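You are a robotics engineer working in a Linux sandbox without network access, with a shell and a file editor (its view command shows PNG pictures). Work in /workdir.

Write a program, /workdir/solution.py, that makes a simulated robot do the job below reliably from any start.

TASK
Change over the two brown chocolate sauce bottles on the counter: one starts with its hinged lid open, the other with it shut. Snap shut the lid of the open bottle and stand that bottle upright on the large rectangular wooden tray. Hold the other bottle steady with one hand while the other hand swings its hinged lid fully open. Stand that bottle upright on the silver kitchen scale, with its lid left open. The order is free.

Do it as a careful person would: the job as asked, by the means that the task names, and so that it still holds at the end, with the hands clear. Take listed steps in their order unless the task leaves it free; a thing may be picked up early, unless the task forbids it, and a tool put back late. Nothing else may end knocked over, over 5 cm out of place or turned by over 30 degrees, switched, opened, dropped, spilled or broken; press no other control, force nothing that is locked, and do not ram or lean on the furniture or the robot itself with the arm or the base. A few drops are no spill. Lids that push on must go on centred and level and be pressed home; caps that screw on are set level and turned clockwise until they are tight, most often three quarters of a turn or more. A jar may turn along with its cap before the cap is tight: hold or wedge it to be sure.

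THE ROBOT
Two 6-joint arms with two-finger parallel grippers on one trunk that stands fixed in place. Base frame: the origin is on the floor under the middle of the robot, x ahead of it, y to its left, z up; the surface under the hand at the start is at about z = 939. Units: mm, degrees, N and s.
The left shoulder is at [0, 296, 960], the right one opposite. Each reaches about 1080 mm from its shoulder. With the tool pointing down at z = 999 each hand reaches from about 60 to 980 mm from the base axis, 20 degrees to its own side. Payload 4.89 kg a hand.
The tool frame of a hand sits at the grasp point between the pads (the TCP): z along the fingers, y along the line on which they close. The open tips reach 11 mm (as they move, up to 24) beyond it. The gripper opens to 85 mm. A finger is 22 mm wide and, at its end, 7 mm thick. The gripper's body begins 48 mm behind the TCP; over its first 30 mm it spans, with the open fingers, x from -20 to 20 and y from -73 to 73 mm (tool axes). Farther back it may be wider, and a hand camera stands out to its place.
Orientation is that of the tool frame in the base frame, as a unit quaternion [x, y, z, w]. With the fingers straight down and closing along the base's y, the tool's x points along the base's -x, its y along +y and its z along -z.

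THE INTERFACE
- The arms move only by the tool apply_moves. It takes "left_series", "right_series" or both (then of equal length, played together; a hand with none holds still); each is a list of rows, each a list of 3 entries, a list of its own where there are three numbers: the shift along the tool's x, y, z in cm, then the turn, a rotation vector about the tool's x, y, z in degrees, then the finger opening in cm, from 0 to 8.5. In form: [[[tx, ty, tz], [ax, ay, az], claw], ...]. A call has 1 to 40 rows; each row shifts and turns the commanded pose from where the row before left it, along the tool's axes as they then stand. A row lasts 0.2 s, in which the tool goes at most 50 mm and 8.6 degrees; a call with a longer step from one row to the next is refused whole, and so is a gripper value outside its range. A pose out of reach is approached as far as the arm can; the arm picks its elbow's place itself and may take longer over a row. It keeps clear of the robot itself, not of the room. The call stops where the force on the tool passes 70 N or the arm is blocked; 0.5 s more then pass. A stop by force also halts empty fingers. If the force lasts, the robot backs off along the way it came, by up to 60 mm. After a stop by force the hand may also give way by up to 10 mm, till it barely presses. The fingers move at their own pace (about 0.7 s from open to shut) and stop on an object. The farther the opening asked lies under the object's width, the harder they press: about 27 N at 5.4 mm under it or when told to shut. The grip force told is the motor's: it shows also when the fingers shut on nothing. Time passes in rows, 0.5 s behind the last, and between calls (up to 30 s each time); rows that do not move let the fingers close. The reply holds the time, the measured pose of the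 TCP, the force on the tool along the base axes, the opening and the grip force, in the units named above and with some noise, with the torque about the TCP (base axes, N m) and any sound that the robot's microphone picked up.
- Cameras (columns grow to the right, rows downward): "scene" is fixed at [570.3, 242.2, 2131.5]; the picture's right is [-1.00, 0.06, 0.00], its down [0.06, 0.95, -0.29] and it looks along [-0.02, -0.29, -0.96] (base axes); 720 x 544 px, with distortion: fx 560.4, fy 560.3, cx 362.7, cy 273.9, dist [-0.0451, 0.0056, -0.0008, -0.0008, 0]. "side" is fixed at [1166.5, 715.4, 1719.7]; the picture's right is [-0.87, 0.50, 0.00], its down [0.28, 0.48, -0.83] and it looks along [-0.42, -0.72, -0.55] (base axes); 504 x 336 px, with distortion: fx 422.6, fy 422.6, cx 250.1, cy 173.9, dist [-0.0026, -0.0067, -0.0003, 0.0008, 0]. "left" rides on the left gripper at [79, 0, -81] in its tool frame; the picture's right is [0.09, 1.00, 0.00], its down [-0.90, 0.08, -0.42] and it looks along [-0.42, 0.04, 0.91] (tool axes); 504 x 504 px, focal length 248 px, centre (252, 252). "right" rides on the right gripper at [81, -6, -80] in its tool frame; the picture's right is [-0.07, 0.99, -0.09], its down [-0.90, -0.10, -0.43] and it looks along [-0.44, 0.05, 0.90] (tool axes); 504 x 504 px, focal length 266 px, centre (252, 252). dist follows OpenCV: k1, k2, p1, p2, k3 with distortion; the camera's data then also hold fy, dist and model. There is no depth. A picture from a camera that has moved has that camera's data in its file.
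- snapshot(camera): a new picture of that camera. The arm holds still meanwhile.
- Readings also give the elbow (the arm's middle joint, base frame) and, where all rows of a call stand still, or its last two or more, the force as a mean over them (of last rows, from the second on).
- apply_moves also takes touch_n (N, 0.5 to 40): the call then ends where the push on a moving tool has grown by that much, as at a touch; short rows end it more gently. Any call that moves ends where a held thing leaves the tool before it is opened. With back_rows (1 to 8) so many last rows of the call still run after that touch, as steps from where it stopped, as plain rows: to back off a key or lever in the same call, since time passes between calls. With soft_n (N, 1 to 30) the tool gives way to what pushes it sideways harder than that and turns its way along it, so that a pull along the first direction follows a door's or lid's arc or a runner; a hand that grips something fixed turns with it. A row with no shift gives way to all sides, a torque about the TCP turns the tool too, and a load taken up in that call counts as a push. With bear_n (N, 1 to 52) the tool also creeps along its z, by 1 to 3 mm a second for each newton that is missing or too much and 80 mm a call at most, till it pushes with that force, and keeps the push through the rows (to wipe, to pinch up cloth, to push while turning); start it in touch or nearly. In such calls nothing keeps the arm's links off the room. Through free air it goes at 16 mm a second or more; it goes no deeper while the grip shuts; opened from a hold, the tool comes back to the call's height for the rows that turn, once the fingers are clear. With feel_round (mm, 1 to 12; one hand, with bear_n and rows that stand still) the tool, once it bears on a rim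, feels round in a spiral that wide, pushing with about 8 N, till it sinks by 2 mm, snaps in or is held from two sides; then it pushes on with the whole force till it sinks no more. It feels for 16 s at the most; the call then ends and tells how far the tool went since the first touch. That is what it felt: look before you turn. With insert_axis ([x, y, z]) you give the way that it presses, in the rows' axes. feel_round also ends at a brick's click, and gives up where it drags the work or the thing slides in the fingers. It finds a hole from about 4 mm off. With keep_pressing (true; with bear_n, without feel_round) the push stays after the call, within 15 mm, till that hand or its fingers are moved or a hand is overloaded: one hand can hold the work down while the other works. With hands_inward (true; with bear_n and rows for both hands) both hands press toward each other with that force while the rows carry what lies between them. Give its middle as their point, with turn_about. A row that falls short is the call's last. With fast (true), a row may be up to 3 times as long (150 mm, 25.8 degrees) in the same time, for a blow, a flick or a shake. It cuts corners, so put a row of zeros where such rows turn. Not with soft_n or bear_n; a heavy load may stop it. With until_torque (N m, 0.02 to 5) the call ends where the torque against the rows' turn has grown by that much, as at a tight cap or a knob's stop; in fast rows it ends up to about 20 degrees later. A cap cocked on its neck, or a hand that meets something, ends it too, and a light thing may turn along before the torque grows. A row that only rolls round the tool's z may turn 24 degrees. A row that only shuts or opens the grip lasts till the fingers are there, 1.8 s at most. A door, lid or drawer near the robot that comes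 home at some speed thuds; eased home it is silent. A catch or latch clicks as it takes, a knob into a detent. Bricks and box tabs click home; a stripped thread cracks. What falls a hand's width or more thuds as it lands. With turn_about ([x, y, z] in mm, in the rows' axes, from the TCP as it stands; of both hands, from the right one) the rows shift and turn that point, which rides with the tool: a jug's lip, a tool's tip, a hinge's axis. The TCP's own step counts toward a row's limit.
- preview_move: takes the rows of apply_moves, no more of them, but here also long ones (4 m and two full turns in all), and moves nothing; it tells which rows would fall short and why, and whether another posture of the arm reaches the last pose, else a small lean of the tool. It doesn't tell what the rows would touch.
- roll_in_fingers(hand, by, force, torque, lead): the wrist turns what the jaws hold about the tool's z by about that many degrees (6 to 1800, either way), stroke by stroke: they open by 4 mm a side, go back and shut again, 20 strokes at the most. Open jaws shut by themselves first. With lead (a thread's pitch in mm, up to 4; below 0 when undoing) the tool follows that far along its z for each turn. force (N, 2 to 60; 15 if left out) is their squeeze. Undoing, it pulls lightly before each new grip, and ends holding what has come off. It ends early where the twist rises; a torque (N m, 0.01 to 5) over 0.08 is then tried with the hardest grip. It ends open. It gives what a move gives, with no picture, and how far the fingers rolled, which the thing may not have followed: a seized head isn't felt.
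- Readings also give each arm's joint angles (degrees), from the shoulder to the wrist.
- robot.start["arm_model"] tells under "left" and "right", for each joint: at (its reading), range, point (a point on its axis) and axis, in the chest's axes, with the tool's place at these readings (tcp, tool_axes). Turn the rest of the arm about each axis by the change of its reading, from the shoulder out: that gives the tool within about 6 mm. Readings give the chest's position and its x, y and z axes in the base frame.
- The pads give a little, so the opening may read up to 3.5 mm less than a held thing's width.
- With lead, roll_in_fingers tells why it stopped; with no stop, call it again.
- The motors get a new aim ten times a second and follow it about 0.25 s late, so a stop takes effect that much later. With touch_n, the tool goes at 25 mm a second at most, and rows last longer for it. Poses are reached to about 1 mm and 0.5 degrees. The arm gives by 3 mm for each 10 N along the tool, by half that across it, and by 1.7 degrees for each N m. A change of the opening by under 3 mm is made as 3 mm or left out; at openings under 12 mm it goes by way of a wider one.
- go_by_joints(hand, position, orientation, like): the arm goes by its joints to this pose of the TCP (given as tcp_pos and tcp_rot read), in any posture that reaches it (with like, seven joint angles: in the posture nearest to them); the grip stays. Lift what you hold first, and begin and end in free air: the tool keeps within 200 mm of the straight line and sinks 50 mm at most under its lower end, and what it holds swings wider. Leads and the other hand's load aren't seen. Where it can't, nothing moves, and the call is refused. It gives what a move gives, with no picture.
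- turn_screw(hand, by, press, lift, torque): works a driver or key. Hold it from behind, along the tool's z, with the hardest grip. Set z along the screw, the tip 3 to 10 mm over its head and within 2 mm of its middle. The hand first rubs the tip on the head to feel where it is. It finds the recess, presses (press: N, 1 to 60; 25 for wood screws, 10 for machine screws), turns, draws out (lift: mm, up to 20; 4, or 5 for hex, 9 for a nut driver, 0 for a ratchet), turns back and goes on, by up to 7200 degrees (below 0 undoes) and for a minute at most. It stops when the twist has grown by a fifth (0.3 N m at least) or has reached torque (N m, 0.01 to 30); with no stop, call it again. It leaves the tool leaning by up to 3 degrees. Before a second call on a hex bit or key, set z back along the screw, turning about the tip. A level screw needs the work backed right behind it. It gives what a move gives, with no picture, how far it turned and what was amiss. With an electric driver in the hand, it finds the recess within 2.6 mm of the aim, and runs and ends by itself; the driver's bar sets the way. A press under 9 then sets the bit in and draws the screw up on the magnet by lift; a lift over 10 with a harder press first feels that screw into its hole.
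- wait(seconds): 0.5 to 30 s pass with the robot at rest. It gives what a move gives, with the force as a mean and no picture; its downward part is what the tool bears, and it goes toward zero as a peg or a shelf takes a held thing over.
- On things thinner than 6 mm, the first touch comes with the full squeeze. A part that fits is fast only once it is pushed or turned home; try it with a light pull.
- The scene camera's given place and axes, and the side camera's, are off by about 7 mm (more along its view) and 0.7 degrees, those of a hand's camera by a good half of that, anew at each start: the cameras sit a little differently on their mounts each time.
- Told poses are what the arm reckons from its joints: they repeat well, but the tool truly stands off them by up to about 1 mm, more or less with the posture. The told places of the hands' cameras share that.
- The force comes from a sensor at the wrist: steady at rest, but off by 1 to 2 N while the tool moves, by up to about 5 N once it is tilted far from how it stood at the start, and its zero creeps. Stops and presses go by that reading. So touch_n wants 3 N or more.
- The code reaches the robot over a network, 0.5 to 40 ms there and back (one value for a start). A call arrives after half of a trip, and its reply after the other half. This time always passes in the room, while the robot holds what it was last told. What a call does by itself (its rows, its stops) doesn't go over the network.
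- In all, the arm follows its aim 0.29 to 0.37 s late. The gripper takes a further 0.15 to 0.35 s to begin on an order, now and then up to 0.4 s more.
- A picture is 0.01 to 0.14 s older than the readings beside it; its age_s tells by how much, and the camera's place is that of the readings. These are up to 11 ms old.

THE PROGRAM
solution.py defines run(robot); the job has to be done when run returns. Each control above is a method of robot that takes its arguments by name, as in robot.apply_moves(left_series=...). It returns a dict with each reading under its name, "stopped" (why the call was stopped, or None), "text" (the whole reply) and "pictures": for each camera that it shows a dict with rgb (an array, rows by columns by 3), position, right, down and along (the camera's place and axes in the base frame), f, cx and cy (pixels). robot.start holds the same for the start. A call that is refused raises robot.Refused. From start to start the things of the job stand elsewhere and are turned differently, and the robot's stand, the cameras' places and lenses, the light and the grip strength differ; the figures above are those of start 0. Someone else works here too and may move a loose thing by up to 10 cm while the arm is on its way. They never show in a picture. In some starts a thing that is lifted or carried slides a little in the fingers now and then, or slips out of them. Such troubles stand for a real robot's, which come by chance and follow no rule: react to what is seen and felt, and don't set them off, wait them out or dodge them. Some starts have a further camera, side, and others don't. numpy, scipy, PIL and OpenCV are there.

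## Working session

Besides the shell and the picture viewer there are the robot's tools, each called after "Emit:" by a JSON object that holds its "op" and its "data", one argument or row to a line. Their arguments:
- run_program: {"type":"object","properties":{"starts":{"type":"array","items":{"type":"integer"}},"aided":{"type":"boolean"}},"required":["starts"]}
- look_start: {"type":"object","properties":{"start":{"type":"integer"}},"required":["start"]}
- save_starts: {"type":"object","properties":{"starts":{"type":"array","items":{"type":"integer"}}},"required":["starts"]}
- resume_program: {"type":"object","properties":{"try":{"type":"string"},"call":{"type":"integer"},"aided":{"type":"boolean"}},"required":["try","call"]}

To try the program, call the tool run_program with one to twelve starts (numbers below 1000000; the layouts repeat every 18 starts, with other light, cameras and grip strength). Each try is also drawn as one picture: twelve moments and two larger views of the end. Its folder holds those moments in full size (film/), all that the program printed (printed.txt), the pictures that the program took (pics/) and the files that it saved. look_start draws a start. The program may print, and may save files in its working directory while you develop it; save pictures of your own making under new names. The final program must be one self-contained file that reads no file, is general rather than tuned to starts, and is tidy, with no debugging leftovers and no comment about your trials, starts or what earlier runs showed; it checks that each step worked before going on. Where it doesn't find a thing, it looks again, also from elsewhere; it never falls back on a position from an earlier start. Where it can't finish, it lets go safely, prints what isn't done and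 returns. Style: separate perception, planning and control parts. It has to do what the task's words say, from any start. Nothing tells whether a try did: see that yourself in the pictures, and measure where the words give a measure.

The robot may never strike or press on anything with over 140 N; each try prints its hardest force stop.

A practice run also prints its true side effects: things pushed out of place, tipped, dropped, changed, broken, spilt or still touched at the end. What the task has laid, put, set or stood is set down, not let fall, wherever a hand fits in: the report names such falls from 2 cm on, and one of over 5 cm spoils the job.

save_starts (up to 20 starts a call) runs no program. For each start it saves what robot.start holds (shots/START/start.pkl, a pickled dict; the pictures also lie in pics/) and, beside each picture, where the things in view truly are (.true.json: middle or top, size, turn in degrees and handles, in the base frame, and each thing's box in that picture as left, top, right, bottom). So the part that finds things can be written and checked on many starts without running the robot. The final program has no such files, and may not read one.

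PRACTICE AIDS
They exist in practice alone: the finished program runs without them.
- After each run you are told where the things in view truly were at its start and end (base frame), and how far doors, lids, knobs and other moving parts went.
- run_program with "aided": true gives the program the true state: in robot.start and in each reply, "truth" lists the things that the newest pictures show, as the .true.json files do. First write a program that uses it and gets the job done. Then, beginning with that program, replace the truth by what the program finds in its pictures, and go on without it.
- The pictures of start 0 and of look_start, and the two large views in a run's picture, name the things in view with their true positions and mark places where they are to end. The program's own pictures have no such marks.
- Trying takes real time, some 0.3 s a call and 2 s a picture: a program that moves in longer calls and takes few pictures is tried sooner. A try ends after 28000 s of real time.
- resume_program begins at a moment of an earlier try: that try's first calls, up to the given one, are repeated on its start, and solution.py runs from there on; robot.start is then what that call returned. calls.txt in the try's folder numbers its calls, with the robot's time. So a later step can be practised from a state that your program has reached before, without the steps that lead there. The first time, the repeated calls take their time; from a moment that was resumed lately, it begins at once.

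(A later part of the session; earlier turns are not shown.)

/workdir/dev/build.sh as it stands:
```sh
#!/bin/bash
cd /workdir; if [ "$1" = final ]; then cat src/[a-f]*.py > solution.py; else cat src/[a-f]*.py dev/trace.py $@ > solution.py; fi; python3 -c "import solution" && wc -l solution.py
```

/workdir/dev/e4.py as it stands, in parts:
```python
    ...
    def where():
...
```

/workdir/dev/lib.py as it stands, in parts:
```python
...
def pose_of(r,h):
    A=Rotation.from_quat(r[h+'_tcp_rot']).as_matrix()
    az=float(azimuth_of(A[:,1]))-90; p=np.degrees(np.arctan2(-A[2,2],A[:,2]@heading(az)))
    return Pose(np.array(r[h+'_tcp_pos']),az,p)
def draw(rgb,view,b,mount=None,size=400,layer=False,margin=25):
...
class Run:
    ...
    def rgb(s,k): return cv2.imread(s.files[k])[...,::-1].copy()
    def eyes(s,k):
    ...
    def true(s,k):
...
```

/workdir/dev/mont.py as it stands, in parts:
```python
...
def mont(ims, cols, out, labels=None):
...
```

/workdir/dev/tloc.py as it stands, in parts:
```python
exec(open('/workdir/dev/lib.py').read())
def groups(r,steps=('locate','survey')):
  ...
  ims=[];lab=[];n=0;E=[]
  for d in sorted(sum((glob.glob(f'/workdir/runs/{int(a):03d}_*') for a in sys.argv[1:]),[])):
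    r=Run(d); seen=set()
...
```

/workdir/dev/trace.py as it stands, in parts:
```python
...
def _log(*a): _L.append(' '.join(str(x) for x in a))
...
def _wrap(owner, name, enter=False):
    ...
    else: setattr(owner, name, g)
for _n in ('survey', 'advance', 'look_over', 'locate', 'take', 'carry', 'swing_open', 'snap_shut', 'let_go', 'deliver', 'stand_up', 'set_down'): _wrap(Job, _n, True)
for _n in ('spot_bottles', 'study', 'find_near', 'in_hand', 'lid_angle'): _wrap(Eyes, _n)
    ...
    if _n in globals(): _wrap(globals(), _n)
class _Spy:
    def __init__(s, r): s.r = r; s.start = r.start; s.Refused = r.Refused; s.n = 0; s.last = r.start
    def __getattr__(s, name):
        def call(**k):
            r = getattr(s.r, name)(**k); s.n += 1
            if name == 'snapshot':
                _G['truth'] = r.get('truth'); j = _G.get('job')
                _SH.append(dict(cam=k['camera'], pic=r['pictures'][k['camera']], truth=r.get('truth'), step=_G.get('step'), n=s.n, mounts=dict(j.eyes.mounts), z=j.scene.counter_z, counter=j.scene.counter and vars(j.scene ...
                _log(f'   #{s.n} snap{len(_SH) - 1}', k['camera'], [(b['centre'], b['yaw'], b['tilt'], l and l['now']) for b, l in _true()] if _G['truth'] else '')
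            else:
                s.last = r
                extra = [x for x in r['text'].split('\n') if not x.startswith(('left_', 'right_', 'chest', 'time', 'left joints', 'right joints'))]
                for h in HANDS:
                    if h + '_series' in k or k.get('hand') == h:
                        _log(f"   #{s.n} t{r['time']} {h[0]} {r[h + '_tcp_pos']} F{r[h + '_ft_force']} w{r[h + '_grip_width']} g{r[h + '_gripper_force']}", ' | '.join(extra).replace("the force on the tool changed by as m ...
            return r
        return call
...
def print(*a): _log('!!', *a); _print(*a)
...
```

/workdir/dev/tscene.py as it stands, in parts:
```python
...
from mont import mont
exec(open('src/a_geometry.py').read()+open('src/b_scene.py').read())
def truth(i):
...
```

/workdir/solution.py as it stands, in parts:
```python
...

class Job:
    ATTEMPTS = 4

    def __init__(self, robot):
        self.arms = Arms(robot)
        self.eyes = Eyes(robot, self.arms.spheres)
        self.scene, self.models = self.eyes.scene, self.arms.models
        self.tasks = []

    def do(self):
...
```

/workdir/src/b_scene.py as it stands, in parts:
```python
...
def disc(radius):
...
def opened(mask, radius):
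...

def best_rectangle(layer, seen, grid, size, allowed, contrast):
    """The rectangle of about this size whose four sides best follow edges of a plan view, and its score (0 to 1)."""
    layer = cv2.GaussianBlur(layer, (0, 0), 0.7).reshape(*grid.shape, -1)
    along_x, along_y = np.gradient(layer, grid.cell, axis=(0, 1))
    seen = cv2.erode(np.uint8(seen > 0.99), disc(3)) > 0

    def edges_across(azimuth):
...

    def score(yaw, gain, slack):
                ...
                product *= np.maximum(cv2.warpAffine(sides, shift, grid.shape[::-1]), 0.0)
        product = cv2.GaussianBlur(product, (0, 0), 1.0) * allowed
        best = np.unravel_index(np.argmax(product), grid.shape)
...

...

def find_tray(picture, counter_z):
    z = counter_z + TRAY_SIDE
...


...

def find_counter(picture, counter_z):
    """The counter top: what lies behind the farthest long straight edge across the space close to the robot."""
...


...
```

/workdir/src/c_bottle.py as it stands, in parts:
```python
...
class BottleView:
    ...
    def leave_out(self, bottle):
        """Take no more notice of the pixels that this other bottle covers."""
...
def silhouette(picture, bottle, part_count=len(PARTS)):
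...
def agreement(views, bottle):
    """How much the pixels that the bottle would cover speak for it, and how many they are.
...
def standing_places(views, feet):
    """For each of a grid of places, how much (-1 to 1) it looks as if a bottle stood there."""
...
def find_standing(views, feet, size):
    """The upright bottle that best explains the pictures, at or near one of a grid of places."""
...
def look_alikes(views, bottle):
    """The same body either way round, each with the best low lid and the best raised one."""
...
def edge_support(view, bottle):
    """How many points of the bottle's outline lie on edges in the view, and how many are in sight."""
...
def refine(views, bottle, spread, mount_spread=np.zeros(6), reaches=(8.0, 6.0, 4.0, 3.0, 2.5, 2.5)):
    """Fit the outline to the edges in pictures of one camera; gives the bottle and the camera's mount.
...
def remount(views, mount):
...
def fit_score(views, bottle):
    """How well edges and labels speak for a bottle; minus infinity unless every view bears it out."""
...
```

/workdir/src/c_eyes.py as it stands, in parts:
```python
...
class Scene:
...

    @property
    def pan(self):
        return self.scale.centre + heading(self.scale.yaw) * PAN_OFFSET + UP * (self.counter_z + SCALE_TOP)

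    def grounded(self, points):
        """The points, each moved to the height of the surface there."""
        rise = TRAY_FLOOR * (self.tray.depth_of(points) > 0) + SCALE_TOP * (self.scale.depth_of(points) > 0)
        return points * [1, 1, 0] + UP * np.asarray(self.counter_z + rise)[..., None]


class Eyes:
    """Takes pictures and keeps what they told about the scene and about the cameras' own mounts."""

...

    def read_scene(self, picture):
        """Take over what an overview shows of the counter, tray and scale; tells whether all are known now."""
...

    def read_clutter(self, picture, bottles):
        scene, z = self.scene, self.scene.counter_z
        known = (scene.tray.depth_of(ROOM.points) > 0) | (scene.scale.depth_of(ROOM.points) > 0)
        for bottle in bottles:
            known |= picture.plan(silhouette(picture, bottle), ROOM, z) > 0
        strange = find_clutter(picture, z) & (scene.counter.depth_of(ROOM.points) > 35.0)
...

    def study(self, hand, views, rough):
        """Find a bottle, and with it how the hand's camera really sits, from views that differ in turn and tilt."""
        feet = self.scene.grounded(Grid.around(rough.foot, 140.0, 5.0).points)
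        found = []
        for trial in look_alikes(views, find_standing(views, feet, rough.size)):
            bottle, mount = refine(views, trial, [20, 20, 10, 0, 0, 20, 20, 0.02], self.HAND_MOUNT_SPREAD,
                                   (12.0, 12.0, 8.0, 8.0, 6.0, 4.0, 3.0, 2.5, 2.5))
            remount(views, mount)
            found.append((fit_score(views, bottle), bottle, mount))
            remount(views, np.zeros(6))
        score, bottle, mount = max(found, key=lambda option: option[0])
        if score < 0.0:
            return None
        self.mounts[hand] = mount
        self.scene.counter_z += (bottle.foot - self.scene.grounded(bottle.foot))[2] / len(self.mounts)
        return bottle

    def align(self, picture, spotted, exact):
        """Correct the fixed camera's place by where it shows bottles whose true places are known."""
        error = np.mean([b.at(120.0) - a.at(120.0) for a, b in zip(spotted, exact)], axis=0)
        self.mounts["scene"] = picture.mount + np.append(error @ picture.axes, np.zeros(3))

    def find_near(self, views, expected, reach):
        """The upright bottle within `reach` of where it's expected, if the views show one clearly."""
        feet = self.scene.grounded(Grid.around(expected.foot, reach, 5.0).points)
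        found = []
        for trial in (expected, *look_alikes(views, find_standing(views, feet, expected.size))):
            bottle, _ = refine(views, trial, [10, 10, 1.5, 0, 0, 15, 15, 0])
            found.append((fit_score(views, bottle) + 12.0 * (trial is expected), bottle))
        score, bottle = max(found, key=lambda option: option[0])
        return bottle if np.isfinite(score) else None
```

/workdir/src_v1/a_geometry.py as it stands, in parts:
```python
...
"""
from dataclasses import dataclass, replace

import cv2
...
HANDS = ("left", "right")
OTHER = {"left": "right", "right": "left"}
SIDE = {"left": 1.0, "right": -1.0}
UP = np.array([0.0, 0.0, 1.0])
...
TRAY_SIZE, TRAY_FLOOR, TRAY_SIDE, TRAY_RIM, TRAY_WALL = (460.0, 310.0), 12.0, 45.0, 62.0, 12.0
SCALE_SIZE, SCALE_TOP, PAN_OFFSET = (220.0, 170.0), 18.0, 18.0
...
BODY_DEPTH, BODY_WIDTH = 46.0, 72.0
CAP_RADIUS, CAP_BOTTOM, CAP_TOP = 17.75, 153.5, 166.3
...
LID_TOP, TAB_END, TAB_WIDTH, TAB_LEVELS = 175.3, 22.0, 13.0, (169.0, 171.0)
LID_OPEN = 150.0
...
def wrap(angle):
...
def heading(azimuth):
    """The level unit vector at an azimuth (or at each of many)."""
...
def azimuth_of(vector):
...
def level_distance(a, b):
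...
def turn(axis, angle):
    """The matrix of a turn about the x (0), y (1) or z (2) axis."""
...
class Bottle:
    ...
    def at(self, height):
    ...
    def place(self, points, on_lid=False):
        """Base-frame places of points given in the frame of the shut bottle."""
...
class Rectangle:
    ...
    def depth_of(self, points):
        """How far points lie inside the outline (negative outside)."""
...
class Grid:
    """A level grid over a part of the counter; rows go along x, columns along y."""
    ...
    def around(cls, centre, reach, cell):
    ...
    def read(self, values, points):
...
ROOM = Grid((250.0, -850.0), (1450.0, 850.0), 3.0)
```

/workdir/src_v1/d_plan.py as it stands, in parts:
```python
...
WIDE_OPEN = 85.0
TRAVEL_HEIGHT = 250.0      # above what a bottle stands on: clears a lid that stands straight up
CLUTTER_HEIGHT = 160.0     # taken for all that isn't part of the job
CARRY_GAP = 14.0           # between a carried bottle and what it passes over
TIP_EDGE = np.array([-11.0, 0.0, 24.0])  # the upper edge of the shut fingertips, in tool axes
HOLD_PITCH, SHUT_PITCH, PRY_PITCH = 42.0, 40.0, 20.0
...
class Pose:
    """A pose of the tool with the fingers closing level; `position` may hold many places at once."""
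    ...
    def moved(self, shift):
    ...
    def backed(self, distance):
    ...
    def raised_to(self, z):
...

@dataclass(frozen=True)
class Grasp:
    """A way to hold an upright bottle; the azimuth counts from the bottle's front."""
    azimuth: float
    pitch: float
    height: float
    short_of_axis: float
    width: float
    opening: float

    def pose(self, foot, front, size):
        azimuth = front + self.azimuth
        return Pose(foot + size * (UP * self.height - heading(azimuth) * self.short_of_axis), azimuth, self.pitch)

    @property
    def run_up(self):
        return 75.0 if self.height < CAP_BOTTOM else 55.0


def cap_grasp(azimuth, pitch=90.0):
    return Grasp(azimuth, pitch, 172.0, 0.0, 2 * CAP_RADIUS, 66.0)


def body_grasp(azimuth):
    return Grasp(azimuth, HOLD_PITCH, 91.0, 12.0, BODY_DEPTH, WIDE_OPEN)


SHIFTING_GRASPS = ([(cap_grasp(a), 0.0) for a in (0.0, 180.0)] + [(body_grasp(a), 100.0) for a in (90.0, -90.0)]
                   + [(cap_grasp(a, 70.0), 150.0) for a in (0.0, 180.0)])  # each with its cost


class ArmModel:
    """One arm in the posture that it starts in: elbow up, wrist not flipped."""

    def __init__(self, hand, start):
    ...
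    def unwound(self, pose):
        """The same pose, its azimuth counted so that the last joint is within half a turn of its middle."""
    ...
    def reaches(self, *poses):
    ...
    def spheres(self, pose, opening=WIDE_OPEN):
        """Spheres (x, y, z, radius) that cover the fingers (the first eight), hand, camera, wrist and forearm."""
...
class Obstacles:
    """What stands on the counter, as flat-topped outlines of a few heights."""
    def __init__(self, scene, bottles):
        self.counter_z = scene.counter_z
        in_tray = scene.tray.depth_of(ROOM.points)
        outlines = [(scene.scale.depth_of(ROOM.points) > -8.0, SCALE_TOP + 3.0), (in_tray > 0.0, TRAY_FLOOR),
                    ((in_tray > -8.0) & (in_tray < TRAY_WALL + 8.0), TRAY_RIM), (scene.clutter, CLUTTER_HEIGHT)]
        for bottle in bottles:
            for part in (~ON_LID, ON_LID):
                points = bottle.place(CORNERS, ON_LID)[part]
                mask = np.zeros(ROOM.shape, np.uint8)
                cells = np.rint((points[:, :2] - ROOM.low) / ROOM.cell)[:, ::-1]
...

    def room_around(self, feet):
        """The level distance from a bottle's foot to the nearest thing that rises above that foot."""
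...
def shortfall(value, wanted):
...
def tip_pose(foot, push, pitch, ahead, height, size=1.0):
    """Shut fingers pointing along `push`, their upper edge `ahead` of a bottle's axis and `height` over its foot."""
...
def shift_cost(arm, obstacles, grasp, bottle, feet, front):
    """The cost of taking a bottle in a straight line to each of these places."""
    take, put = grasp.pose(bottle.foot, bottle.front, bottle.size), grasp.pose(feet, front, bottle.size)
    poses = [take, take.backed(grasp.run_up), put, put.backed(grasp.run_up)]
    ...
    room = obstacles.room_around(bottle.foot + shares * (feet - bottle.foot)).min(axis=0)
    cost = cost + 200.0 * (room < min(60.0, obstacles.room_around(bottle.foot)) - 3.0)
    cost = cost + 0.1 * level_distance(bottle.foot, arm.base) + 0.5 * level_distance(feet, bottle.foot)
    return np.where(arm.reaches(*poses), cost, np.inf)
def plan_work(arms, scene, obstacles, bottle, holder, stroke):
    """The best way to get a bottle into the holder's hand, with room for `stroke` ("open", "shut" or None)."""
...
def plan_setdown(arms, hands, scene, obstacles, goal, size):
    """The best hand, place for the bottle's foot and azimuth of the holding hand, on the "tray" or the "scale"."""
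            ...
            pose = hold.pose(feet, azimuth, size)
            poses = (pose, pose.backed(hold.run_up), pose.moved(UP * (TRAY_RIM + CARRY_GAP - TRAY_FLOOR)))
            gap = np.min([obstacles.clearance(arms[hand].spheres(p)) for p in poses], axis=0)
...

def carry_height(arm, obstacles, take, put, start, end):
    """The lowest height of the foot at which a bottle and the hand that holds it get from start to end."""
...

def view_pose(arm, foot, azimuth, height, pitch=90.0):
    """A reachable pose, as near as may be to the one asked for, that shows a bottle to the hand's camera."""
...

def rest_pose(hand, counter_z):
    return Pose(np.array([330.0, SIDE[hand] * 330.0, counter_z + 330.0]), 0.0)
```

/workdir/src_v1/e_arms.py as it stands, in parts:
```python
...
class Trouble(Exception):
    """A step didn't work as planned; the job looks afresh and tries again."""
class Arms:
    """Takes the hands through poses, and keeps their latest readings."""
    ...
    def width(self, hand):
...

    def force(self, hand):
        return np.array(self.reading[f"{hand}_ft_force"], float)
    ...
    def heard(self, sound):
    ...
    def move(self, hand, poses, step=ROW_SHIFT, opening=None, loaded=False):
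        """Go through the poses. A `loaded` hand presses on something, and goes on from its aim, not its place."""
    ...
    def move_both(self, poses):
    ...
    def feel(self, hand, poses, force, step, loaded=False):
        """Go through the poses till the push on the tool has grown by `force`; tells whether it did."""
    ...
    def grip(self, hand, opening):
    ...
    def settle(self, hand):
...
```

```bash
cd /workdir && rm -rf src_v2 && cp -r src src_v2 && python3 - <<'E'
import re
def sub(path, old, new):
    s=open(path).read(); assert s.count(old)==1,(path,old,s.count(old)); open(path,'w').write(s.replace(old,new))
def between(path, a, b, new):
    s=open(path).read(); i=s.index(a); j=s.index(b,i) if b else len(s); open(path,'w').write(s[:i]+new+s[j:])
sub('src/a_geometry.py','from dataclasses import dataclass, replace\n','from contextlib import contextmanager\nfrom copy import copy\nfrom dataclasses import dataclass, replace\n')
between('src/b_scene.py','def find_tray(','def find_counter(','''def search_area(before, reach):
    """A grid round the place where a thing was last seen, and how likely the thing is at each of its points now."""
    grid = Grid.around(before.centre, reach, ROOM.cell)
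    distance = level_distance(grid.points, before.centre)
    return grid, 0.4 * (distance < 140.0) + 0.6 * np.exp(-0.5 * (distance / 12.0) ** 2)


def find_tray(picture, counter_z, before):
    z = counter_z + TRAY_SIDE
    grid, likely = search_area(before, 420.0) if before else (ROOM, None)
    warmth = picture.plan(picture.red + 0.5 * picture.yellow, grid, z)
    seen = picture.plan(picture.seen, grid, z) > 0.99
    if not before:
        likely = opened((cv2.GaussianBlur(warmth, (0, 0), 2.0) > 0.13) & seen, 70.0 / grid.cell)
    tray, quality = best_rectangle(warmth, seen, grid, TRAY_SIZE, likely, 0.01)
    inside = (tray.depth_of(grid.points) > 30.0) & seen
    return tray if quality > 0.3 and np.sum(warmth[inside] > 0.1) > 0.8 * inside.sum() else None


def find_scale(picture, counter_z, tray, before):
    """The scale, its yaw pointing from the display to the pan."""
    z = counter_z + SCALE_TOP
    grid, likely = search_area(before, 291.0) if before else (ROOM, None)
    colour = picture.plan(np.dstack([picture.light, 2.0 * picture.red, 2.0 * picture.yellow]), grid, z)
    seen = picture.plan(picture.seen, grid, z) > 0.99
    light = np.ascontiguousarray(colour[..., 0])
    if not before:
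        black = ndimage.uniform_filter(np.float32((light < -1.2) & seen), int(150.0 / grid.cell))
        likely = seen & (black < 0.08) & (grid.points[..., 0] > 450.0) & (level_distance(grid.points, 0.0) < 1150.0)
    likely = likely * (tray.depth_of(grid.points) < -60.0)
    scale, quality = best_rectangle(colour, seen, grid, SCALE_SIZE, likely, 0.015)
    if quality < 0.35:
        return None
    if before:
        backward = abs(wrap(scale.yaw - before.yaw)) > 90.0
    else:
        marks = cv2.morphologyEx(light, cv2.MORPH_BLACKHAT, disc(14.0 / grid.cell)) * seen
        lengthwise = (grid.points - scale.centre) @ heading(scale.yaw)
        face = scale.depth_of(grid.points) > 12.0
        backward = marks[face & (lengthwise > 60.0)].mean() > marks[face & (lengthwise < -60.0)].mean()
    return replace(scale, yaw=wrap(scale.yaw + 180.0 * backward))


''')
sub('src/b_scene.py','def best_rectangle(layer, seen, grid, size, allowed, contrast):','def best_rectangle(layer, seen, grid, size, likely, contrast):')
sub('src/b_scene.py','cv2.erode(np.uint8(seen > 0.99), disc(3)) > 0','cv2.erode(np.uint8(seen), disc(3)) > 0')
sub('src/b_scene.py','(0, 0), 1.0) * allowed','(0, 0), 1.0) * likely')

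between('src/c_eyes.py','    def grounded(','    def grounded(','''    @property
    def controls(self):
        """The strip of the scale that holds its display and buttons."""
        return Rectangle(self.scale.centre - heading(self.scale.yaw) * 85.0, self.scale.yaw, (50.0, SCALE_SIZE[1]))

    def is_on(self, goal, feet):
        """Whether bottles with these feet would stand wholly on the "tray" or the "scale"."""
        if goal == "scale":
            return level_distance(feet, self.pan) < 30.0
        return self.tray.depth_of(feet) > TRAY_WALL + BODY_WIDTH / 2

''')
between('src/c_eyes.py','    def read_scene(','    def read_clutter(','''    def read_scene(self, picture, bottles=()):
        """Take over what an overview shows of the counter, tray and scale; tells whether all are known now."""
        scene, z, picture = self.scene, self.scene.counter_z, copy(picture)
        for bottle in bottles:
            picture.seen = picture.seen * (1 - cv2.dilate(silhouette(picture, bottle), disc(5)))
        scene.counter = scene.counter or find_counter(picture, z)
        scene.tray = find_tray(picture, z, scene.tray) or scene.tray
        scene.scale = scene.tray and find_scale(picture, z, scene.tray, scene.scale) or scene.scale
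        return bool(scene.counter and scene.scale)

    def spot_bottles(self, picture, size=1.0):
        """The one or two things in an overview that look most like standing bottles."""
        scene, view, bottles = self.scene, self.view(picture), []
        feet = scene.grounded(Grid((380.0, -520.0), (1150.0, 560.0), 7.0).points)
        for _ in range(4):
            bottle = find_standing([view], feet, size)
            votes, area = agreement([view], bottle)
            score = votes / max(area, 100.0) + standing_places([view], bottle.foot[None, None])[0, 0]
            if score > 0.5 and scene.counter.depth_of(bottle.foot) > -20.0:
                aside = 0.0 if scene.scale.depth_of(bottle.foot) > 0.0 else (bottle.foot[1] / 500.0) ** 4
                bottles.append((score - aside, bottle))
            view.leave_out(bottle)
        return [bottle for _, bottle in sorted(bottles, key=lambda found: -found[0])][:2]

''')
between('src/c_eyes.py','    def study(',None,'''    def study(self, hand, views, rough):
        """Find a bottle, and with it how the hand's camera really sits, from views that differ in turn and tilt."""
        feet = self.scene.grounded(Grid.around(rough.foot, 60.0, 5.0).points)
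        found, first_mount = [], views[0].picture.mount
        for trial in look_alikes(views, find_standing(views, feet, rough.size)):
            bottle, mount = refine(views, trial, [20, 20, 10, 0, 0, 20, 20, 0.02], self.HAND_MOUNT_SPREAD,
                                   (12.0, 12.0, 8.0, 8.0, 6.0, 4.0, 3.0, 2.5, 2.5))
            remount(views, mount)
            found.append((fit_score(views, bottle), bottle, mount))
            remount(views, first_mount)
        score, bottle, mount = max(found, key=lambda option: option[0])
        if score < 0.0:
            return None
        self.mounts[hand] = mount
        return bottle

    def align(self, pictures, bottles):
        """Correct the counter's height and the scene camera's place by bottles whose true places are known."""
        errors = [bottle.at(120.0) - spotted.at(120.0) for picture in pictures for spotted in self.spot_bottles(picture)
                  for bottle in bottles if level_distance(bottle.foot, spotted.foot) < 45.0]
        if errors:
            self.mounts["scene"] = np.append(np.median(errors, axis=0) @ pictures[0].axes, np.zeros(3))
        self.scene.counter_z += np.mean([(bottle.foot - self.scene.grounded(bottle.foot))[2] for bottle in bottles])

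    def find_near(self, views, expected):
        """The upright bottle at or near the place where it's expected, if the views show one clearly."""
        feet = self.scene.grounded(Grid.around(expected.foot, 130.0, 5.0).points)
        found = []
        for trial in (expected, *look_alikes(views, find_standing(views, feet, expected.size))):
            bottle, _ = refine(views, trial, [10, 10, 1.5, 0, 0, 15, 15, 0])
            found.append((fit_score(views, bottle), bottle))
        score, bottle = max(found, key=lambda option: option[0])
        return bottle if np.isfinite(score) else None

    @staticmethod
    def confirms(view, bottle):
        """Whether a view from close by shows the bottle standing as expected."""
        seen, _ = refine([view], bottle, [4, 4, 1, 0, 0, 4, 4, 0])
        return (level_distance(seen.foot, bottle.foot) < 6.0 and abs(wrap(seen.front - bottle.front)) < 10.0
                and np.isfinite(fit_score([view], seen)))


''')

# planning
sub('src/d_plan.py','CARRY_GAP = 14.0           # between a carried bottle and what it passes over\n','')
between('src/d_plan.py','@dataclass(frozen=True)\nclass Grasp','SHIFTING_GRASPS','''@dataclass(frozen=True)
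class Grasp:
    """A way to hold an upright bottle; the azimuth counts from the bottle's front."""
    azimuth: float
    pitch: float
    height: float
    short_of_axis: float
    width: float
    opening: float
    run_up: float
    gap: float  # between the carried bottle and what it passes over

    def pose(self, foot, front, size):
        azimuth = front + self.azimuth
        return Pose(foot + size * (UP * self.height - heading(azimuth) * self.short_of_axis), azimuth, self.pitch)

    def pose_on(self, bottle):
        return self.pose(bottle.foot, bottle.front, bottle.size)

    def carried(self, bottle, pose):
        """The bottle as it is when the hand that holds it has this pose."""
        front = pose.azimuth - self.azimuth
        return replace(bottle, foot=pose.position - self.pose(0.0, front, bottle.size).position, axes=turn(2, front))


def cap_grasp(azimuth, pitch=90.0):
    return Grasp(azimuth, pitch, 172.0, 0.0, width=2 * CAP_RADIUS, opening=66.0, run_up=55.0, gap=8.0)


def body_grasp(azimuth):
    return Grasp(azimuth, HOLD_PITCH, 91.0, 12.0, width=BODY_DEPTH, opening=WIDE_OPEN, run_up=75.0, gap=12.0)


''')
between('src/d_plan.py','        in_tray = scene.tray','        for bottle in bottles:\n            for part','''        in_tray = scene.tray.depth_of(ROOM.points)
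        walls = (in_tray > -8.0) & (in_tray < TRAY_WALL + 8.0)
        lengthwise = np.abs((ROOM.points - scene.tray.centre) @ heading(scene.tray.yaw))
        outlines = [(scene.scale.depth_of(ROOM.points) > -8.0, SCALE_TOP + 3.0), (in_tray > 0.0, TRAY_FLOOR),
                    (walls, TRAY_SIDE), (walls & (lengthwise > scene.tray.size[0] / 2 - TRAY_WALL - 8.0), TRAY_RIM),
                    (scene.clutter, CLUTTER_HEIGHT)]
''')
sub('src/d_plan.py','''    def room_around(self, feet):''','''    def lift_needed(self, spheres):
        """How far a set of spheres has to be raised to clear everything."""
        lifts = []
        for distance, top in self.levels:
            overlap = spheres[..., 3] ** 2 - ROOM.read(distance, spheres) ** 2
            lifts.append(np.where(overlap > 0.0, top + np.sqrt(np.abs(overlap)) - spheres[..., 2], -np.inf))
        return np.max(lifts, axis=(0, -1))

    def highest_near(self, points, reach):
        return np.max([np.where(ROOM.read(distance, points) < reach, top, self.counter_z)
                       for distance, top in self.levels], axis=0)

    def room_around(self, feet):''')
sub('src/d_plan.py','take, put = grasp.pose(bottle.foot, bottle.front, bottle.size), grasp.pose(feet, front, bottle.size)','take, put = grasp.pose_on(bottle), grasp.pose(feet, front, bottle.size)')
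sub('src/d_plan.py','''    cost = cost + 200.0 * (room < min(60.0, obstacles.room_around(bottle.foot)) - 3.0)
''','''    blocked = room < min(60.0, obstacles.room_around(bottle.foot)) - 3.0
    cost = cost + blocked * (500.0 if grasp.height > CAP_BOTTOM else 200.0)
''')
sub('src/d_plan.py','(TRAY_RIM + CARRY_GAP - TRAY_FLOOR)','(TRAY_RIM + hold.gap - TRAY_FLOOR)')
between('src/d_plan.py','def carry_height(','def view_pose(','''def plan_carry(arm, scene, obstacles, grasp, bottle, foot, front):
    """Poses that take a held bottle to just above a place: low over what lies on the way, and round what is tall.

    Also gives those of the poses under which the bottle would find level ground.
    """
    take, put = arm.unwound(grasp.pose_on(bottle)), arm.unwound(grasp.pose(foot, front, bottle.size))
    span, swing = level_distance(foot, bottle.foot), put.azimuth - take.azimuth
    shares = np.linspace(0.0, 1.0, int(max(span / 8.0, abs(swing) / 7.0)) + 2)[:, None]
    fronts = take.azimuth - grasp.azimuth + shares[:, 0] * swing
    bulges = min(span, 300.0) * np.array([0.0, -0.25, 0.25, -0.5, 0.5, -0.8, 0.8, -1.2, 1.2])
    early, late = (bulge.ravel() for bulge in np.meshgrid(bulges, bulges))
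    aside = 3.0 * shares * (1.0 - shares) * ((1.0 - shares) * early + shares * late)
    line = bottle.foot + shares * (foot - bottle.foot)
    feet = scene.grounded(line[:, None] + aside[..., None] * heading(azimuth_of(foot - bottle.foot) + 90.0))
    steps = level_distance(np.diff(feet, axis=0, prepend=feet[:1]), 0.0)
    run = np.cumsum(steps, axis=0)

    soles = feet + np.multiply.outer([-1.0, 1.0], heading(fronts + 90.0)[:, None] * (BODY_WIDTH - BODY_DEPTH) / 2)
    room = obstacles.room_around(soles).min(axis=0) - 4.0
    reach = np.minimum(np.minimum(room[0] + 0.3 * run, room[-1] + 0.3 * (run[-1] - run)), BODY_DEPTH / 2 + 16.0)
    levels = obstacles.highest_near(soles, np.maximum(reach, BODY_DEPTH / 2)).max(axis=0) + grasp.gap
    lid = (bottle.place(UP * CAP_TOP, on_lid=True) - bottle.foot) @ bottle.axes
    for level, places, azimuth in zip(levels, feet, fronts):
        hand = arm.spheres(grasp.pose(places, azimuth, bottle.size), grasp.width) + [0.0, 0.0, 0.0, 6.0]
        top = np.insert(places + turn(2, azimuth) @ lid, 3, TAB_END + 6.0, axis=1)
        np.maximum(level, places[:, 2] + obstacles.lift_needed(np.hstack([hand, top[:, None]])), out=level)
    heights = np.max(levels - np.abs(run[:, None] - run), axis=1) - feet[..., 2]

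    poses = [grasp.pose(places + UP * height[:, None], azimuth, bottle.size)
             for places, height, azimuth in zip(feet, heights, fronts)]
    risk = (1.0 + heights / 15.0 + shortfall(50.0, heights) / 5.0 + 5.0 * (scene.controls.depth_of(feet) > -40.0)
            + shortfall(room, 70.0) / 40.0 * (heights < grasp.gap + 1.0)
            + shortfall(scene.counter.depth_of(feet), 70.0) + 100.0 * ~np.array([arm.reaches(p) for p in poses]))
    best = np.argmin(np.sum(steps * risk, axis=0))
    poses, feet = [replace(pose, position=pose.position[best]) for pose in poses], feet[:, best]
    level_ground = (room[:, best] > BODY_DEPTH / 2 + 8.0) & ((scene.scale.depth_of(feet) < 0) | scene.is_on("scale", feet))
    level_ground[[0, -1]] = True
    return poses, [pose for pose, level in zip(poses, level_ground) if level]


''')
sub('src/d_plan.py','''def rest_pose(''','''def overhead(pose, counter_z):
    """The pose raised till the hand, with the camera that hangs under it, passes over the bottles."""
    return pose.raised_to(counter_z + TRAVEL_HEIGHT + 2.0 * shortfall(pose.pitch, 40.0))


def rest_pose(''')
E
cat > src/f_job.py <<'E'
# ======================================================================================================
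# Control: the job
# ======================================================================================================

@dataclass(eq=False)
class Task:
    """What is to be done with one bottle, and how far that has got."""
    bottle: Bottle
    stroke: str
    goal: str
    located: bool = True
    lid_worked: bool = False
    setbacks: int = 0

    @property
    def lid_done(self):
        return self.lid_worked and (self.bottle.lid < 8.0 if self.stroke == "shut" else self.bottle.lid > LID_OPEN - 8.0)


class Job:
    ROUNDS, SETBACKS = 24, 8
    STATIONS = ((-50.0, 55.0), (0.0, 85.0), (50.0, 55.0))  # azimuth from the arm's own direction, and pitch

    def __init__(self, robot):
        self.arms = Arms(robot)
        self.eyes = Eyes(robot, self.arms.spheres)
        self.scene, self.models = self.eyes.scene, self.arms.models
        self.tasks = []

    def do(self):
        """Look, do what is left to do with one bottle, and look again, till both are seen to be done."""
        self.survey()
        self.look_over()
        for _ in range(self.ROUNDS):
            pending = [task for task in self.tasks if not self.is_done(task) and task.setbacks < self.SETBACKS]
            if not pending:
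                break
            task = min(pending, key=lambda task: task.setbacks // 2)
            try:
                self.advance(task)
            except Trouble as trouble:
                print(f"Looking again, because {trouble}.")
                task.setbacks += 1
            self.look_over()

    def is_done(self, task):
        return task.located and task.lid_done and self.scene.is_on(task.goal, task.bottle.foot)

    def advance(self, task):
        if not task.located:
            raise Trouble(f"the bottle for the {task.goal} wasn't seen standing")
        task.located, stroke = False, None if task.lid_done else task.stroke
        obstacles = self.obstacles(task)
        setdown = plan_setdown(self.models, HANDS, self.scene, obstacles, task.goal, task.bottle.size)
        plan = setdown and plan_work(self.models, self.scene, obstacles, task.bottle, setdown[0], stroke)
        if not plan:
            raise Trouble(f"no clear way to the {task.goal} was found")
        if plan.mover:
            with self.holding(plan.mover, task, plan.grasp) as hold:
                self.carry(hold, plan.foot, plan.front)
            if plan.mover != plan.holder:
                self.rest()
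        with self.holding(plan.holder, task, plan.hold) as hold:
            if stroke:
                self.work_lid(OTHER[plan.holder], task)
            self.deliver(hold)

    def others(self, task):
        return [other.bottle for other in self.tasks if other is not task]

    def obstacles(self, task):
        return Obstacles(self.scene, self.others(task))

    # ---- getting about

    def route(self, hand, target):
        """Up, across above everything on the counter, and down to the target."""
        ends = (overhead(pose, self.scene.counter_z) for pose in (self.arms.pose(hand), target))
        return [pose for pose in ends if self.models[hand].reaches(pose)] + [target]

    def travel(self, hand, target, opening=WIDE_OPEN):
        self.arms.move(hand, self.route(hand, target), opening=opening)

    def rest(self):
        self.arms.move_both({hand: self.route(hand, rest_pose(hand, self.scene.counter_z)) for hand in HANDS})

    # ---- looking

    def overviews(self):
        """Pictures of the whole counter from one camera after another, for as long as they are asked for."""
        for camera in (*self.eyes.fixed_cameras, "scene", *HANDS, "scene"):
            self.rest()
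            if camera in HANDS:
                self.travel(camera, lookout_pose(camera, self.scene.counter_z))
            yield self.eyes.picture(camera)

    def survey(self):
        """Find everything, look closely at each bottle with the hand on its side, and set up the two tasks."""
        first = None
        for picture in self.overviews():
            first = first or picture
            spotted = self.eyes.spot_bottles(picture) if self.eyes.read_scene(picture) else []
            if len(spotted) < 2:
                continue
            spotted.sort(key=lambda bottle: -bottle.foot[1])
            bottles = [self.eyes.study(hand, self.views(hand, rough, [other]), rough)
                       for hand, rough, other in zip(HANDS, spotted, spotted[::-1])]
            if all(bottles) and level_distance(bottles[0].foot, bottles[1].foot) > BODY_DEPTH:
                break
        else:
            raise Trouble("the two bottles, the tray and the scale weren't all found")
        self.eyes.align([first, self.eyes.picture("scene")], bottles)
        shut, wide = sorted(bottles, key=lambda bottle: bottle.lid)
        self.tasks = [Task(wide, "shut", "tray"), Task(shut, "open", "scale")]

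    def views(self, hand, bottle, others, turned=0.0):
        """Views of a bottle from close by, from those of the stations that the hand can reach."""
        model, views = self.models[hand], []
        for azimuth, pitch in self.STATIONS:
            pose = view_pose(model, bottle.foot, azimuth + turned, pitch)
            if pose:
                self.travel(hand, pose)
                views.append(self.eyes.view(self.eyes.picture(hand), others))
        self.rest()
        return views

    def look_over(self):
        """With the arms drawn back, see where everything stands; look closely at bottles that have been moved."""
        self.rest()
        picture = self.eyes.picture("scene")
        spotted = self.eyes.spot_bottles(picture, self.tasks[0].bottle.size)
        for task, seen in zip(self.tasks, pair_up([task.bottle for task in self.tasks], spotted)):
            if seen and level_distance(seen.foot, task.bottle.foot) > 18.0:
                task.bottle, task.located = replace(task.bottle, foot=seen.foot), False
        bottles = [task.bottle for task in self.tasks]
        self.eyes.read_scene(picture, bottles)
        self.eyes.read_clutter(picture, bottles)
        for task in self.tasks:
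            if not task.located and task.setbacks <= self.SETBACKS:
                self.locate(task)

    def locate(self, task):
        hand = min(HANDS, key=lambda hand: level_distance(task.bottle.foot, self.models[hand].base))
        views = self.views(hand, task.bottle, self.others(task), turned=(0.0, 20.0, -20.0)[task.setbacks % 3])
        bottle = self.eyes.find_near(views, task.bottle)
        if bottle:
            task.bottle, task.located = bottle, True

    # ---- handling a bottle

    @contextmanager
    def holding(self, hand, task, grasp):
        """Grip a bottle after a last look at it; whatever happens then, stand it down, let go and draw back."""
        arms, pose = self.arms, grasp.pose_on(task.bottle)
        self.travel(hand, pose.backed(grasp.run_up), grasp.opening)
        if not self.eyes.confirms(self.eyes.view(self.eyes.picture(hand), self.others(task)), task.bottle):
            raise Trouble("the bottle no longer stands as it did")
        try:
            if arms.feel(hand, [pose], force=4.0, step=10.0):
                raise Trouble("the open fingers met something")
            hold = Hold(hand, task, grasp, arms.force(hand))
            arms.grip(hand, 0.0)
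            if abs(arms.width(hand) - grasp.width) > 6.0:
                raise Trouble("the fingers didn't close on the bottle as they should")
            yield hold
        finally:
            self.stand_down(hand, task, grasp)

    def stand_down(self, hand, task, grasp):
        arms = self.arms
        bottle = grasp.carried(task.bottle, arms.pose(hand))
        if arms.grips(hand):
            arms.feel(hand, [arms.pose(hand).moved(UP * (self.scene.counter_z - 12.0 - bottle.foot[2]))], 4.0, step=3.0)
        if arms.opening[hand] < grasp.opening:
            task.bottle = replace(bottle, foot=self.scene.grounded(bottle.foot))
            arms.grip(hand, grasp.opening)
        arms.move(hand, [arms.pose(hand).backed(grasp.run_up)], step=15.0)

    def carry(self, hold, foot, front):
        """Carry the held bottle to just above a place. If it sinks or meets anything, make for level ground."""
        arms, (hand, task, grasp, unladen) = self.arms, hold
        poses, refuges = plan_carry(self.models[hand], self.scene, self.obstacles(task), grasp, task.bottle, foot, front)
        arms.move(hand, [grasp.pose_on(task.bottle).moved(UP * grasp.gap)], step=6.0)
        if (unladen - arms.force(hand))[2] < 1.5:
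            raise Trouble("the bottle's weight wasn't felt")
        if arms.feel(hand, poses, force=2.7, step=15.0):
            here = arms.pose(hand).moved(8.0 * UP)
            refuge = min(refuges, key=lambda pose: level_distance(pose.position, here.position))
            if arms.grips(hand) and level_distance(refuge.position, here.position) > 8.0:
                arms.move(hand, [here], step=4.0)
                arms.feel(hand, [refuge.raised_to(here.position[2])], force=5.0, step=10.0)
            raise Trouble("the bottle slipped or touched something")
        task.bottle = replace(task.bottle, foot=foot, axes=turn(2, front))

    def deliver(self, hold):
        """Carry the held bottle to its goal, and see that the goal is still under it."""
        task = hold.task
        for _ in range(3):
            self.eyes.read_scene(self.eyes.picture("scene"), [task.bottle, *self.others(task)])
            if self.scene.is_on(task.goal, task.bottle.foot):
                return
            setdown = plan_setdown(self.models, [hold.hand], self.scene, self.obstacles(task), task.goal, task.bottle.size)
            if not setdown:
                raise Trouble(f"no clear way to the {task.goal} was found")
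            _, foot, azimuth = setdown
            self.carry(hold, foot, azimuth - hold.grasp.azimuth)

    # ---- working a lid

    def work_lid(self, hand, task):
        """Open or shut the lid of the bottle that the other hand holds."""
        try:
            task.lid_worked = (self.swing_open if task.stroke == "open" else self.snap_shut)(hand, task.bottle)
        finally:
            self.travel(hand, rest_pose(hand, self.scene.counter_z), opening=0.0)
        if not task.lid_worked:
            raise Trouble(f"the lid wasn't felt to {task.stroke}")
        task.bottle = replace(task.bottle, lid=LID_OPEN if task.stroke == "open" else 0.0)

    def swing_open(self, hand, bottle):
        """Thumb the lid open: lean on the cap, slide up under the tab, and push the lid over to its stop."""
        arms, push = self.arms, bottle.front + 180.0

        def tip(ahead, height):
            return tip_pose(bottle.foot, push, PRY_PITCH, ahead, height, bottle.size)

        self.travel(hand, tip(-45.0, 161.0), opening=0.0)
        arms.move(hand, [tip(-26.0, 161.0)], step=10.0)
        arms.settle(hand)
        free, ahead = arms.force(hand), -CAP_RADIUS
        for _ in range(5):
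            arms.move(hand, [tip(ahead, 161.0)], step=3.0, loaded=True)
            arms.settle(hand)
            lean = (free - arms.force(hand)) @ heading(push)
            if lean > 3.0:
                break
            ahead += min(2.5, (4.0 - lean) / 1.2)
        arms.move(hand, [tip(ahead, 167.0), tip(ahead + 1.5, 174.0), tip(ahead + 5.0, 184.0)], step=2.0, loaded=True)
        stuck = arms.feel(hand, [tip(-3.0, 191.0), tip(10.0, 196.0), tip(26.0, 196.0)], 7.0, step=4.0, loaded=True)
        at_stop = not stuck and arms.feel(hand, [tip(48.0, 192.0)], force=4.0, step=1.0, loaded=True)
        arms.move(hand, [arms.pose(hand).moved(20.0 * UP - 12.0 * heading(push))], step=8.0)
        return at_stop

    def snap_shut(self, hand, bottle):
        """Lift the lid from behind, fold it over the cap and press its front down till it clicks or is fully home."""
        arms, push = self.arms, bottle.front

        def tip(ahead, height):
            return tip_pose(bottle.foot, push, SHUT_PITCH, ahead, height, bottle.size)

        self.travel(hand, tip(-78.0, 160.0), opening=0.0)
        arms.move(hand, [tip(-50.0, 160.0)], step=10.0)
        arms.move(hand, [tip(-44.0, 176.0), tip(-34.0, 192.0), tip(-24.0, 199.0), tip(24.0, 200.0)], step=4.0,
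                  loaded=True)
        pressed = False
        for force in (22.0, 32.0, 40.0):
            if not arms.heard("click"):
                pressed = arms.feel(hand, [tip(24.0, 168.0)], force, step=1.5, loaded=True)
        pressed = pressed or arms.heard("click")
        arms.move(hand, [tip(24.0, 215.0)], step=8.0, loaded=True)
        return pressed


def run(robot):
    job = Job(robot)
    try:
        job.do()
    except Trouble as trouble:
        print(f"Stopped, because {trouble}.")
    for stroke, goal in (("shut", "tray"), ("open", "scale")):
        if not any(task.goal == goal and job.is_done(task) for task in job.tasks):
            print(f"Not done: {stroke} a bottle's lid and stand that bottle on the {goal}.")
E
python3 - <<'E'
def sub(path, old, new):
    s=open(path).read(); assert s.count(old)==1,(path,old,s.count(old)); open(path,'w').write(s.replace(old,new))
def between(path, a, b, new):
    s=open(path).read(); i=s.index(a); j=s.index(b,i) if b else len(s); open(path,'w').write(s[:i]+new+s[j:])
sub('src/a_geometry.py','from contextlib import','from collections import namedtuple\nfrom contextlib import')
sub('src/f_job.py','class Job:\n','Hold = namedtuple("Hold", "hand task grasp unladen")  # `unladen`: the force reading before the fingers shut\n\n\nclass Job:\n')
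sub('src/e_arms.py','    def force(self, hand):','''    def grips(self, hand):
        """Whether the fingers are shut on something."""
        return self.opening[hand] == 0.0 and self.width(hand) > 10.0

    def force(self, hand):''')
between('src/d_plan.py','def view_pose(','def overhead(','''def view_pose(arm, foot, aside, pitch):
    """A pose that shows a bottle to the hand's camera, turned and tilted as nearly as asked as the arm allows."""
    outward = float(azimuth_of(foot - arm.base))
    for change in np.arange(0.0, 61.0, 5.0):
        tilted = max(pitch - change, 40.0)
        for share in (1.0, 0.75, 0.5) if change < 40.0 else (0.25, 0.0):
            azimuth = outward + share * aside
            back = (TRAVEL_HEIGHT - 130.0) * np.tan(np.radians(0.8 * (90.0 - tilted)))
            pose = Pose(foot + UP * TRAVEL_HEIGHT - heading(azimuth) * back, azimuth, tilted)
            if arm.reaches(pose):
                return pose
    return None


''')
s=open('src/d_plan.py').read().rstrip('\n')+'''


def lookout_pose(hand, counter_z):
    """A pose from which the hand's camera takes in most of the counter."""
    return Pose(np.array([600.0, SIDE[hand] * 90.0, counter_z + 480.0]), 0.0, 88.0)


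'''
open('src/d_plan.py','w').write(s)
sub('src/c_eyes.py','class Eyes:','''def pair_up(known, spotted):
    """For each of the two known bottles the spotted one that it most likely is, or None."""
    def distances(order):
        return [level_distance(seen.foot, bottle.foot) if seen else np.inf for bottle, seen in zip(known, order)]

    spotted = (spotted + [None, None])[:2]
    order = min((spotted, spotted[::-1]), key=lambda order: np.sqrt(np.minimum(distances(order), 200.0)).sum())
    return [seen if distance < 200.0 else None for seen, distance in zip(order, distances(order))]


class Eyes:''')
sub('src/c_eyes.py','''        feet = self.scene.grounded(Grid.around(rough.foot, 60.0''','''        if len(views) < 2:
            return None
        feet = self.scene.grounded(Grid.around(rough.foot, 60.0''')
sub('src/c_eyes.py','''        feet = self.scene.grounded(Grid.around(expected.foot, 130.0''','''        if not views:
            return None
        feet = self.scene.grounded(Grid.around(expected.foot, 130.0''')
E
cat > dev/ed.py <<'E'
def sub(path, old, new):
    path='/workdir/'+path
    s=open(path).read(); assert s.count(old)==1,(path,old,s.count(old)); open(path,'w').write(s.replace(old,new))
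def between(path, a, b, new):
    path='/workdir/'+path
    s=open(path).read(); i=s.index(a); j=s.index(b,i) if b else len(s); open(path,'w').write(s[:i]+new+s[j:])
E
cat > dev/tconf.py <<'E'
exec(open('/workdir/dev/lib.py').read())
rng=np.random.default_rng(0); res={}; ims=[];lab=[]
for d in sorted(sum((glob.glob(f'/workdir/runs/{int(a):03d}_*') for a in sys.argv[1:]),[])):
    r=Run(d)
    for k,s in enumerate(r.shots):
        if s['step'] not in('take','holding') or s['cam'] not in HANDS: continue
        T=r.true(k); tcp=np.array(s['read'][s['cam']+'_tcp_pos']); p=pose_of(s['read'],s['cam'])
        if not T: continue
        t=min(T,key=lambda b:level_distance(b.foot,p.backed(-90).position)); e=r.eyes(k)
        v=e.view(e.picture(s['cam']),[b for b in T if b is not t])
        for dist in (0,1.5,1.5,3,3,9,12,20,30,50):
            b=Bottle(t.foot+heading(rng.uniform(0,360))*dist+UP*(1.5+rng.normal()),turn(2,t.front+rng.normal()*2),np.clip(t.lid+rng.normal()*2,0,150),0.991)
            ok=e.confirms(v,b); res.setdefault(dist,[]).append(ok)
            if ok!=(dist<5):
                seen,_=refine([v], b, [4, 4, 1, 0, 0, 4, 4, 0]); print(r.name,k,dist,ok,round(p.pitch),seen.foot-t.foot,round(wrap(seen.front-t.front)),edge_support(v,seen),np.divide(*agreement([v],seen)).round(2))
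                ims+=[draw(r.rgb(k),v,seen,size=200),draw(r.rgb(k),v,seen,size=200,layer=True)]; lab+=[f'{r.name}:{k} {dist}','']
print({d:(int(sum(v)),len(v)) for d,v in res.items()})
if ims: mont(ims[:48],8,'v/a.png',lab)
E
rm -f v/a.png; python3 dev/tconf.py 8 9
```

```text
9_0 20 3 False 42 [ 2.4 -2.4 -0.8] -4 (np.int64(179), 228) 0.84
9_1 20 9 True 42 [ 3.3 -2.3 -0.6] 1 (np.int64(205), 245) 0.91
{0: (69, 69), 1.5: (138, 138), 3: (137, 138), 9: (1, 69), 12: (0, 69), 20: (0, 69), 30: (0, 69), 50: (0, 69)}
```

```bash
cd /workdir && python3 - <<'E'
import sys; sys.path.insert(0,'dev')
from ed import *
sub('src/c_eyes.py','bottle.foot) < 6.0 and','bottle.foot) < 7.0 and')
between('dev/trace.py',"for _n in ('survey'","class _Spy","""for _n in ('survey', 'advance', 'look_over', 'locate', 'holding', 'carry', 'swing_open', 'snap_shut', 'deliver', 'stand_up', 'stand_down'): _wrap(Job, _n, True)
for _n in ('spot_bottles', 'study', 'find_near', 'find_lying'): _wrap(Eyes, _n)
for _n in ('plan_work', 'plan_setdown', 'find_tray', 'find_scale', 'plan_righting'):
    if _n in globals(): _wrap(globals(), _n)
_pc = plan_carry
def plan_carry(arm, scene, obstacles, grasp, bottle, foot, front):
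    t = _time.process_time(); r = _pc(arm, scene, obstacles, grasp, bottle, foot, front)
    F = np.array([grasp.carried(bottle, p).foot for p in r[0]])
    _log('   plan_carry len', round(level_distance(np.diff(F, axis=0), 0).sum()), 'span', round(level_distance(F[0], F[-1])), 'maxfall', round((F - scene.grounded(F))[:, 2].max()), f'{_time.process_time() - t:.1f}s')
    _G.setdefault('paths', []).append(dict(F=F, clutter=np.packbits(scene.clutter), shot=len(_SH) - 1))
    return r
_P = {}
def _changes(r):
    T = r.get('truth')
    if not T: return
    _G['truth'] = T; out = []
    for t in T:
        c = t.get('centre') or t.get('top')
        if c is None or 'flip lid' in t['name'] or 'button' in t['name'] or 'goal' in t['name']: continue
        known = _P.setdefault(t['name'], [])
        n = 2 if t['name'] == 'chocolate sauce bottle' else 1
        same = [x for x in T if x['name'] == t['name']]
        if len(known) < n and all(np.linalg.norm(np.subtract(k, c)) > 40 for k in known): known.append(c); continue
        free = [i for i, k in enumerate(known) if not any(x is not t and np.linalg.norm(np.subtract(k, x.get('centre') or x.get('top'))) < 4 for x in same)] or range(len(known))
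        i = min(free, key=lambda i: np.linalg.norm(np.subtract(known[i], c)))
        d = np.subtract(c, known[i])
        if np.linalg.norm(d) > 3.5:
            known[i] = c; j = _G.get('job')
            held = [h for h in HANDS if n == 2 and j.arms.opening[h] == 0 and np.linalg.norm(np.subtract(r.get(h + '_tcp_pos', j.arms.pose(h).position), c)) < 170]
            out.append(f"{'held' if held else 'MOVED'} {t['name'][-6:]} {c} by {d} tilt{t.get('tilt')}" + (f" dz{r.get(held[0] + '_tcp_pos', [0, 0, 0])[2] - c[2]:.0f}" if held else ''))
    if out: _log('      >>', ' ; '.join(out))
""")
sub('dev/trace.py',"            return r\n        return call","            _changes(r)\n            return r\n        return call")
E
dev/build.sh && python3 - <<'E'
import pickle
d=pickle.load(open('/workdir/runs/009_start1/shots.pkl','rb'))
for t in d['shots'][0]['truth']: print(t)
E
```

```text
1579 solution.py
{'name': 'second chocolate sauce bottle flip lid', 'centre': [644.0, -148.0, 1118.0], 'handles': [[641.0, -161.0, 1133.0]], 'moves': 'turns', 'axis': [0.98, -0.2, 0.0], 'pivot': [647.0, -131.0, 1108.0], 'now': 140.4, 'shut_open': [0.0, 150.0]}
{'name': 'chocolate sauce bottle', 'centre': [651.0, -112.0, 1023.0], 'size': [72.0, 46.0, 166.0], 'yaw': 169.0, 'tilt': 0, 'foot_top_z': [940.0, 1107.0]}
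{'name': 'wooden tray', 'centre': [1007.0, 65.0, 971.0], 'size': [460.0, 310.0, 62.0], 'yaw': -172.0, 'tilt': 0, 'foot_top_z': [940.0, 1002.0], 'handles': [[1229.0, 95.0, 996.0], [784.0, 34.0, 996.0]]}
{'name': 'chocolate sauce bottle', 'centre': [655.0, 53.0, 1023.0], 'size': [72.0, 46.0, 166.0], 'yaw': 169.0, 'tilt': 0, 'foot_top_z': [940.0, 1107.0]}
{'name': 'chocolate sauce bottle flip lid', 'centre': [655.0, 53.0, 1111.0], 'handles': [[659.0, 73.0, 1108.0]], 'moves': 'turns', 'axis': [0.98, -0.19, 0.0], 'pivot': [651.0, 34.0, 1108.0], 'now': -0.0, 'shut_open': [0.0, 150.0]}
{'name': 'kitchen scale pan', 'top': [692.0, 360.0, 958.0], 'size': [146.0, 140.0], 'yaw': -85.0}
{'name': 'kitchen scale tare button', 'centre': [594.0, 297.0, 959.0], 'handles': [[594.0, 297.0, 961.0]], 'moves': 'slides', 'axis': [0.0, 0.0, -1.0], 'now': -0.0, 'shut_open': [0.0, 2.0]}
```

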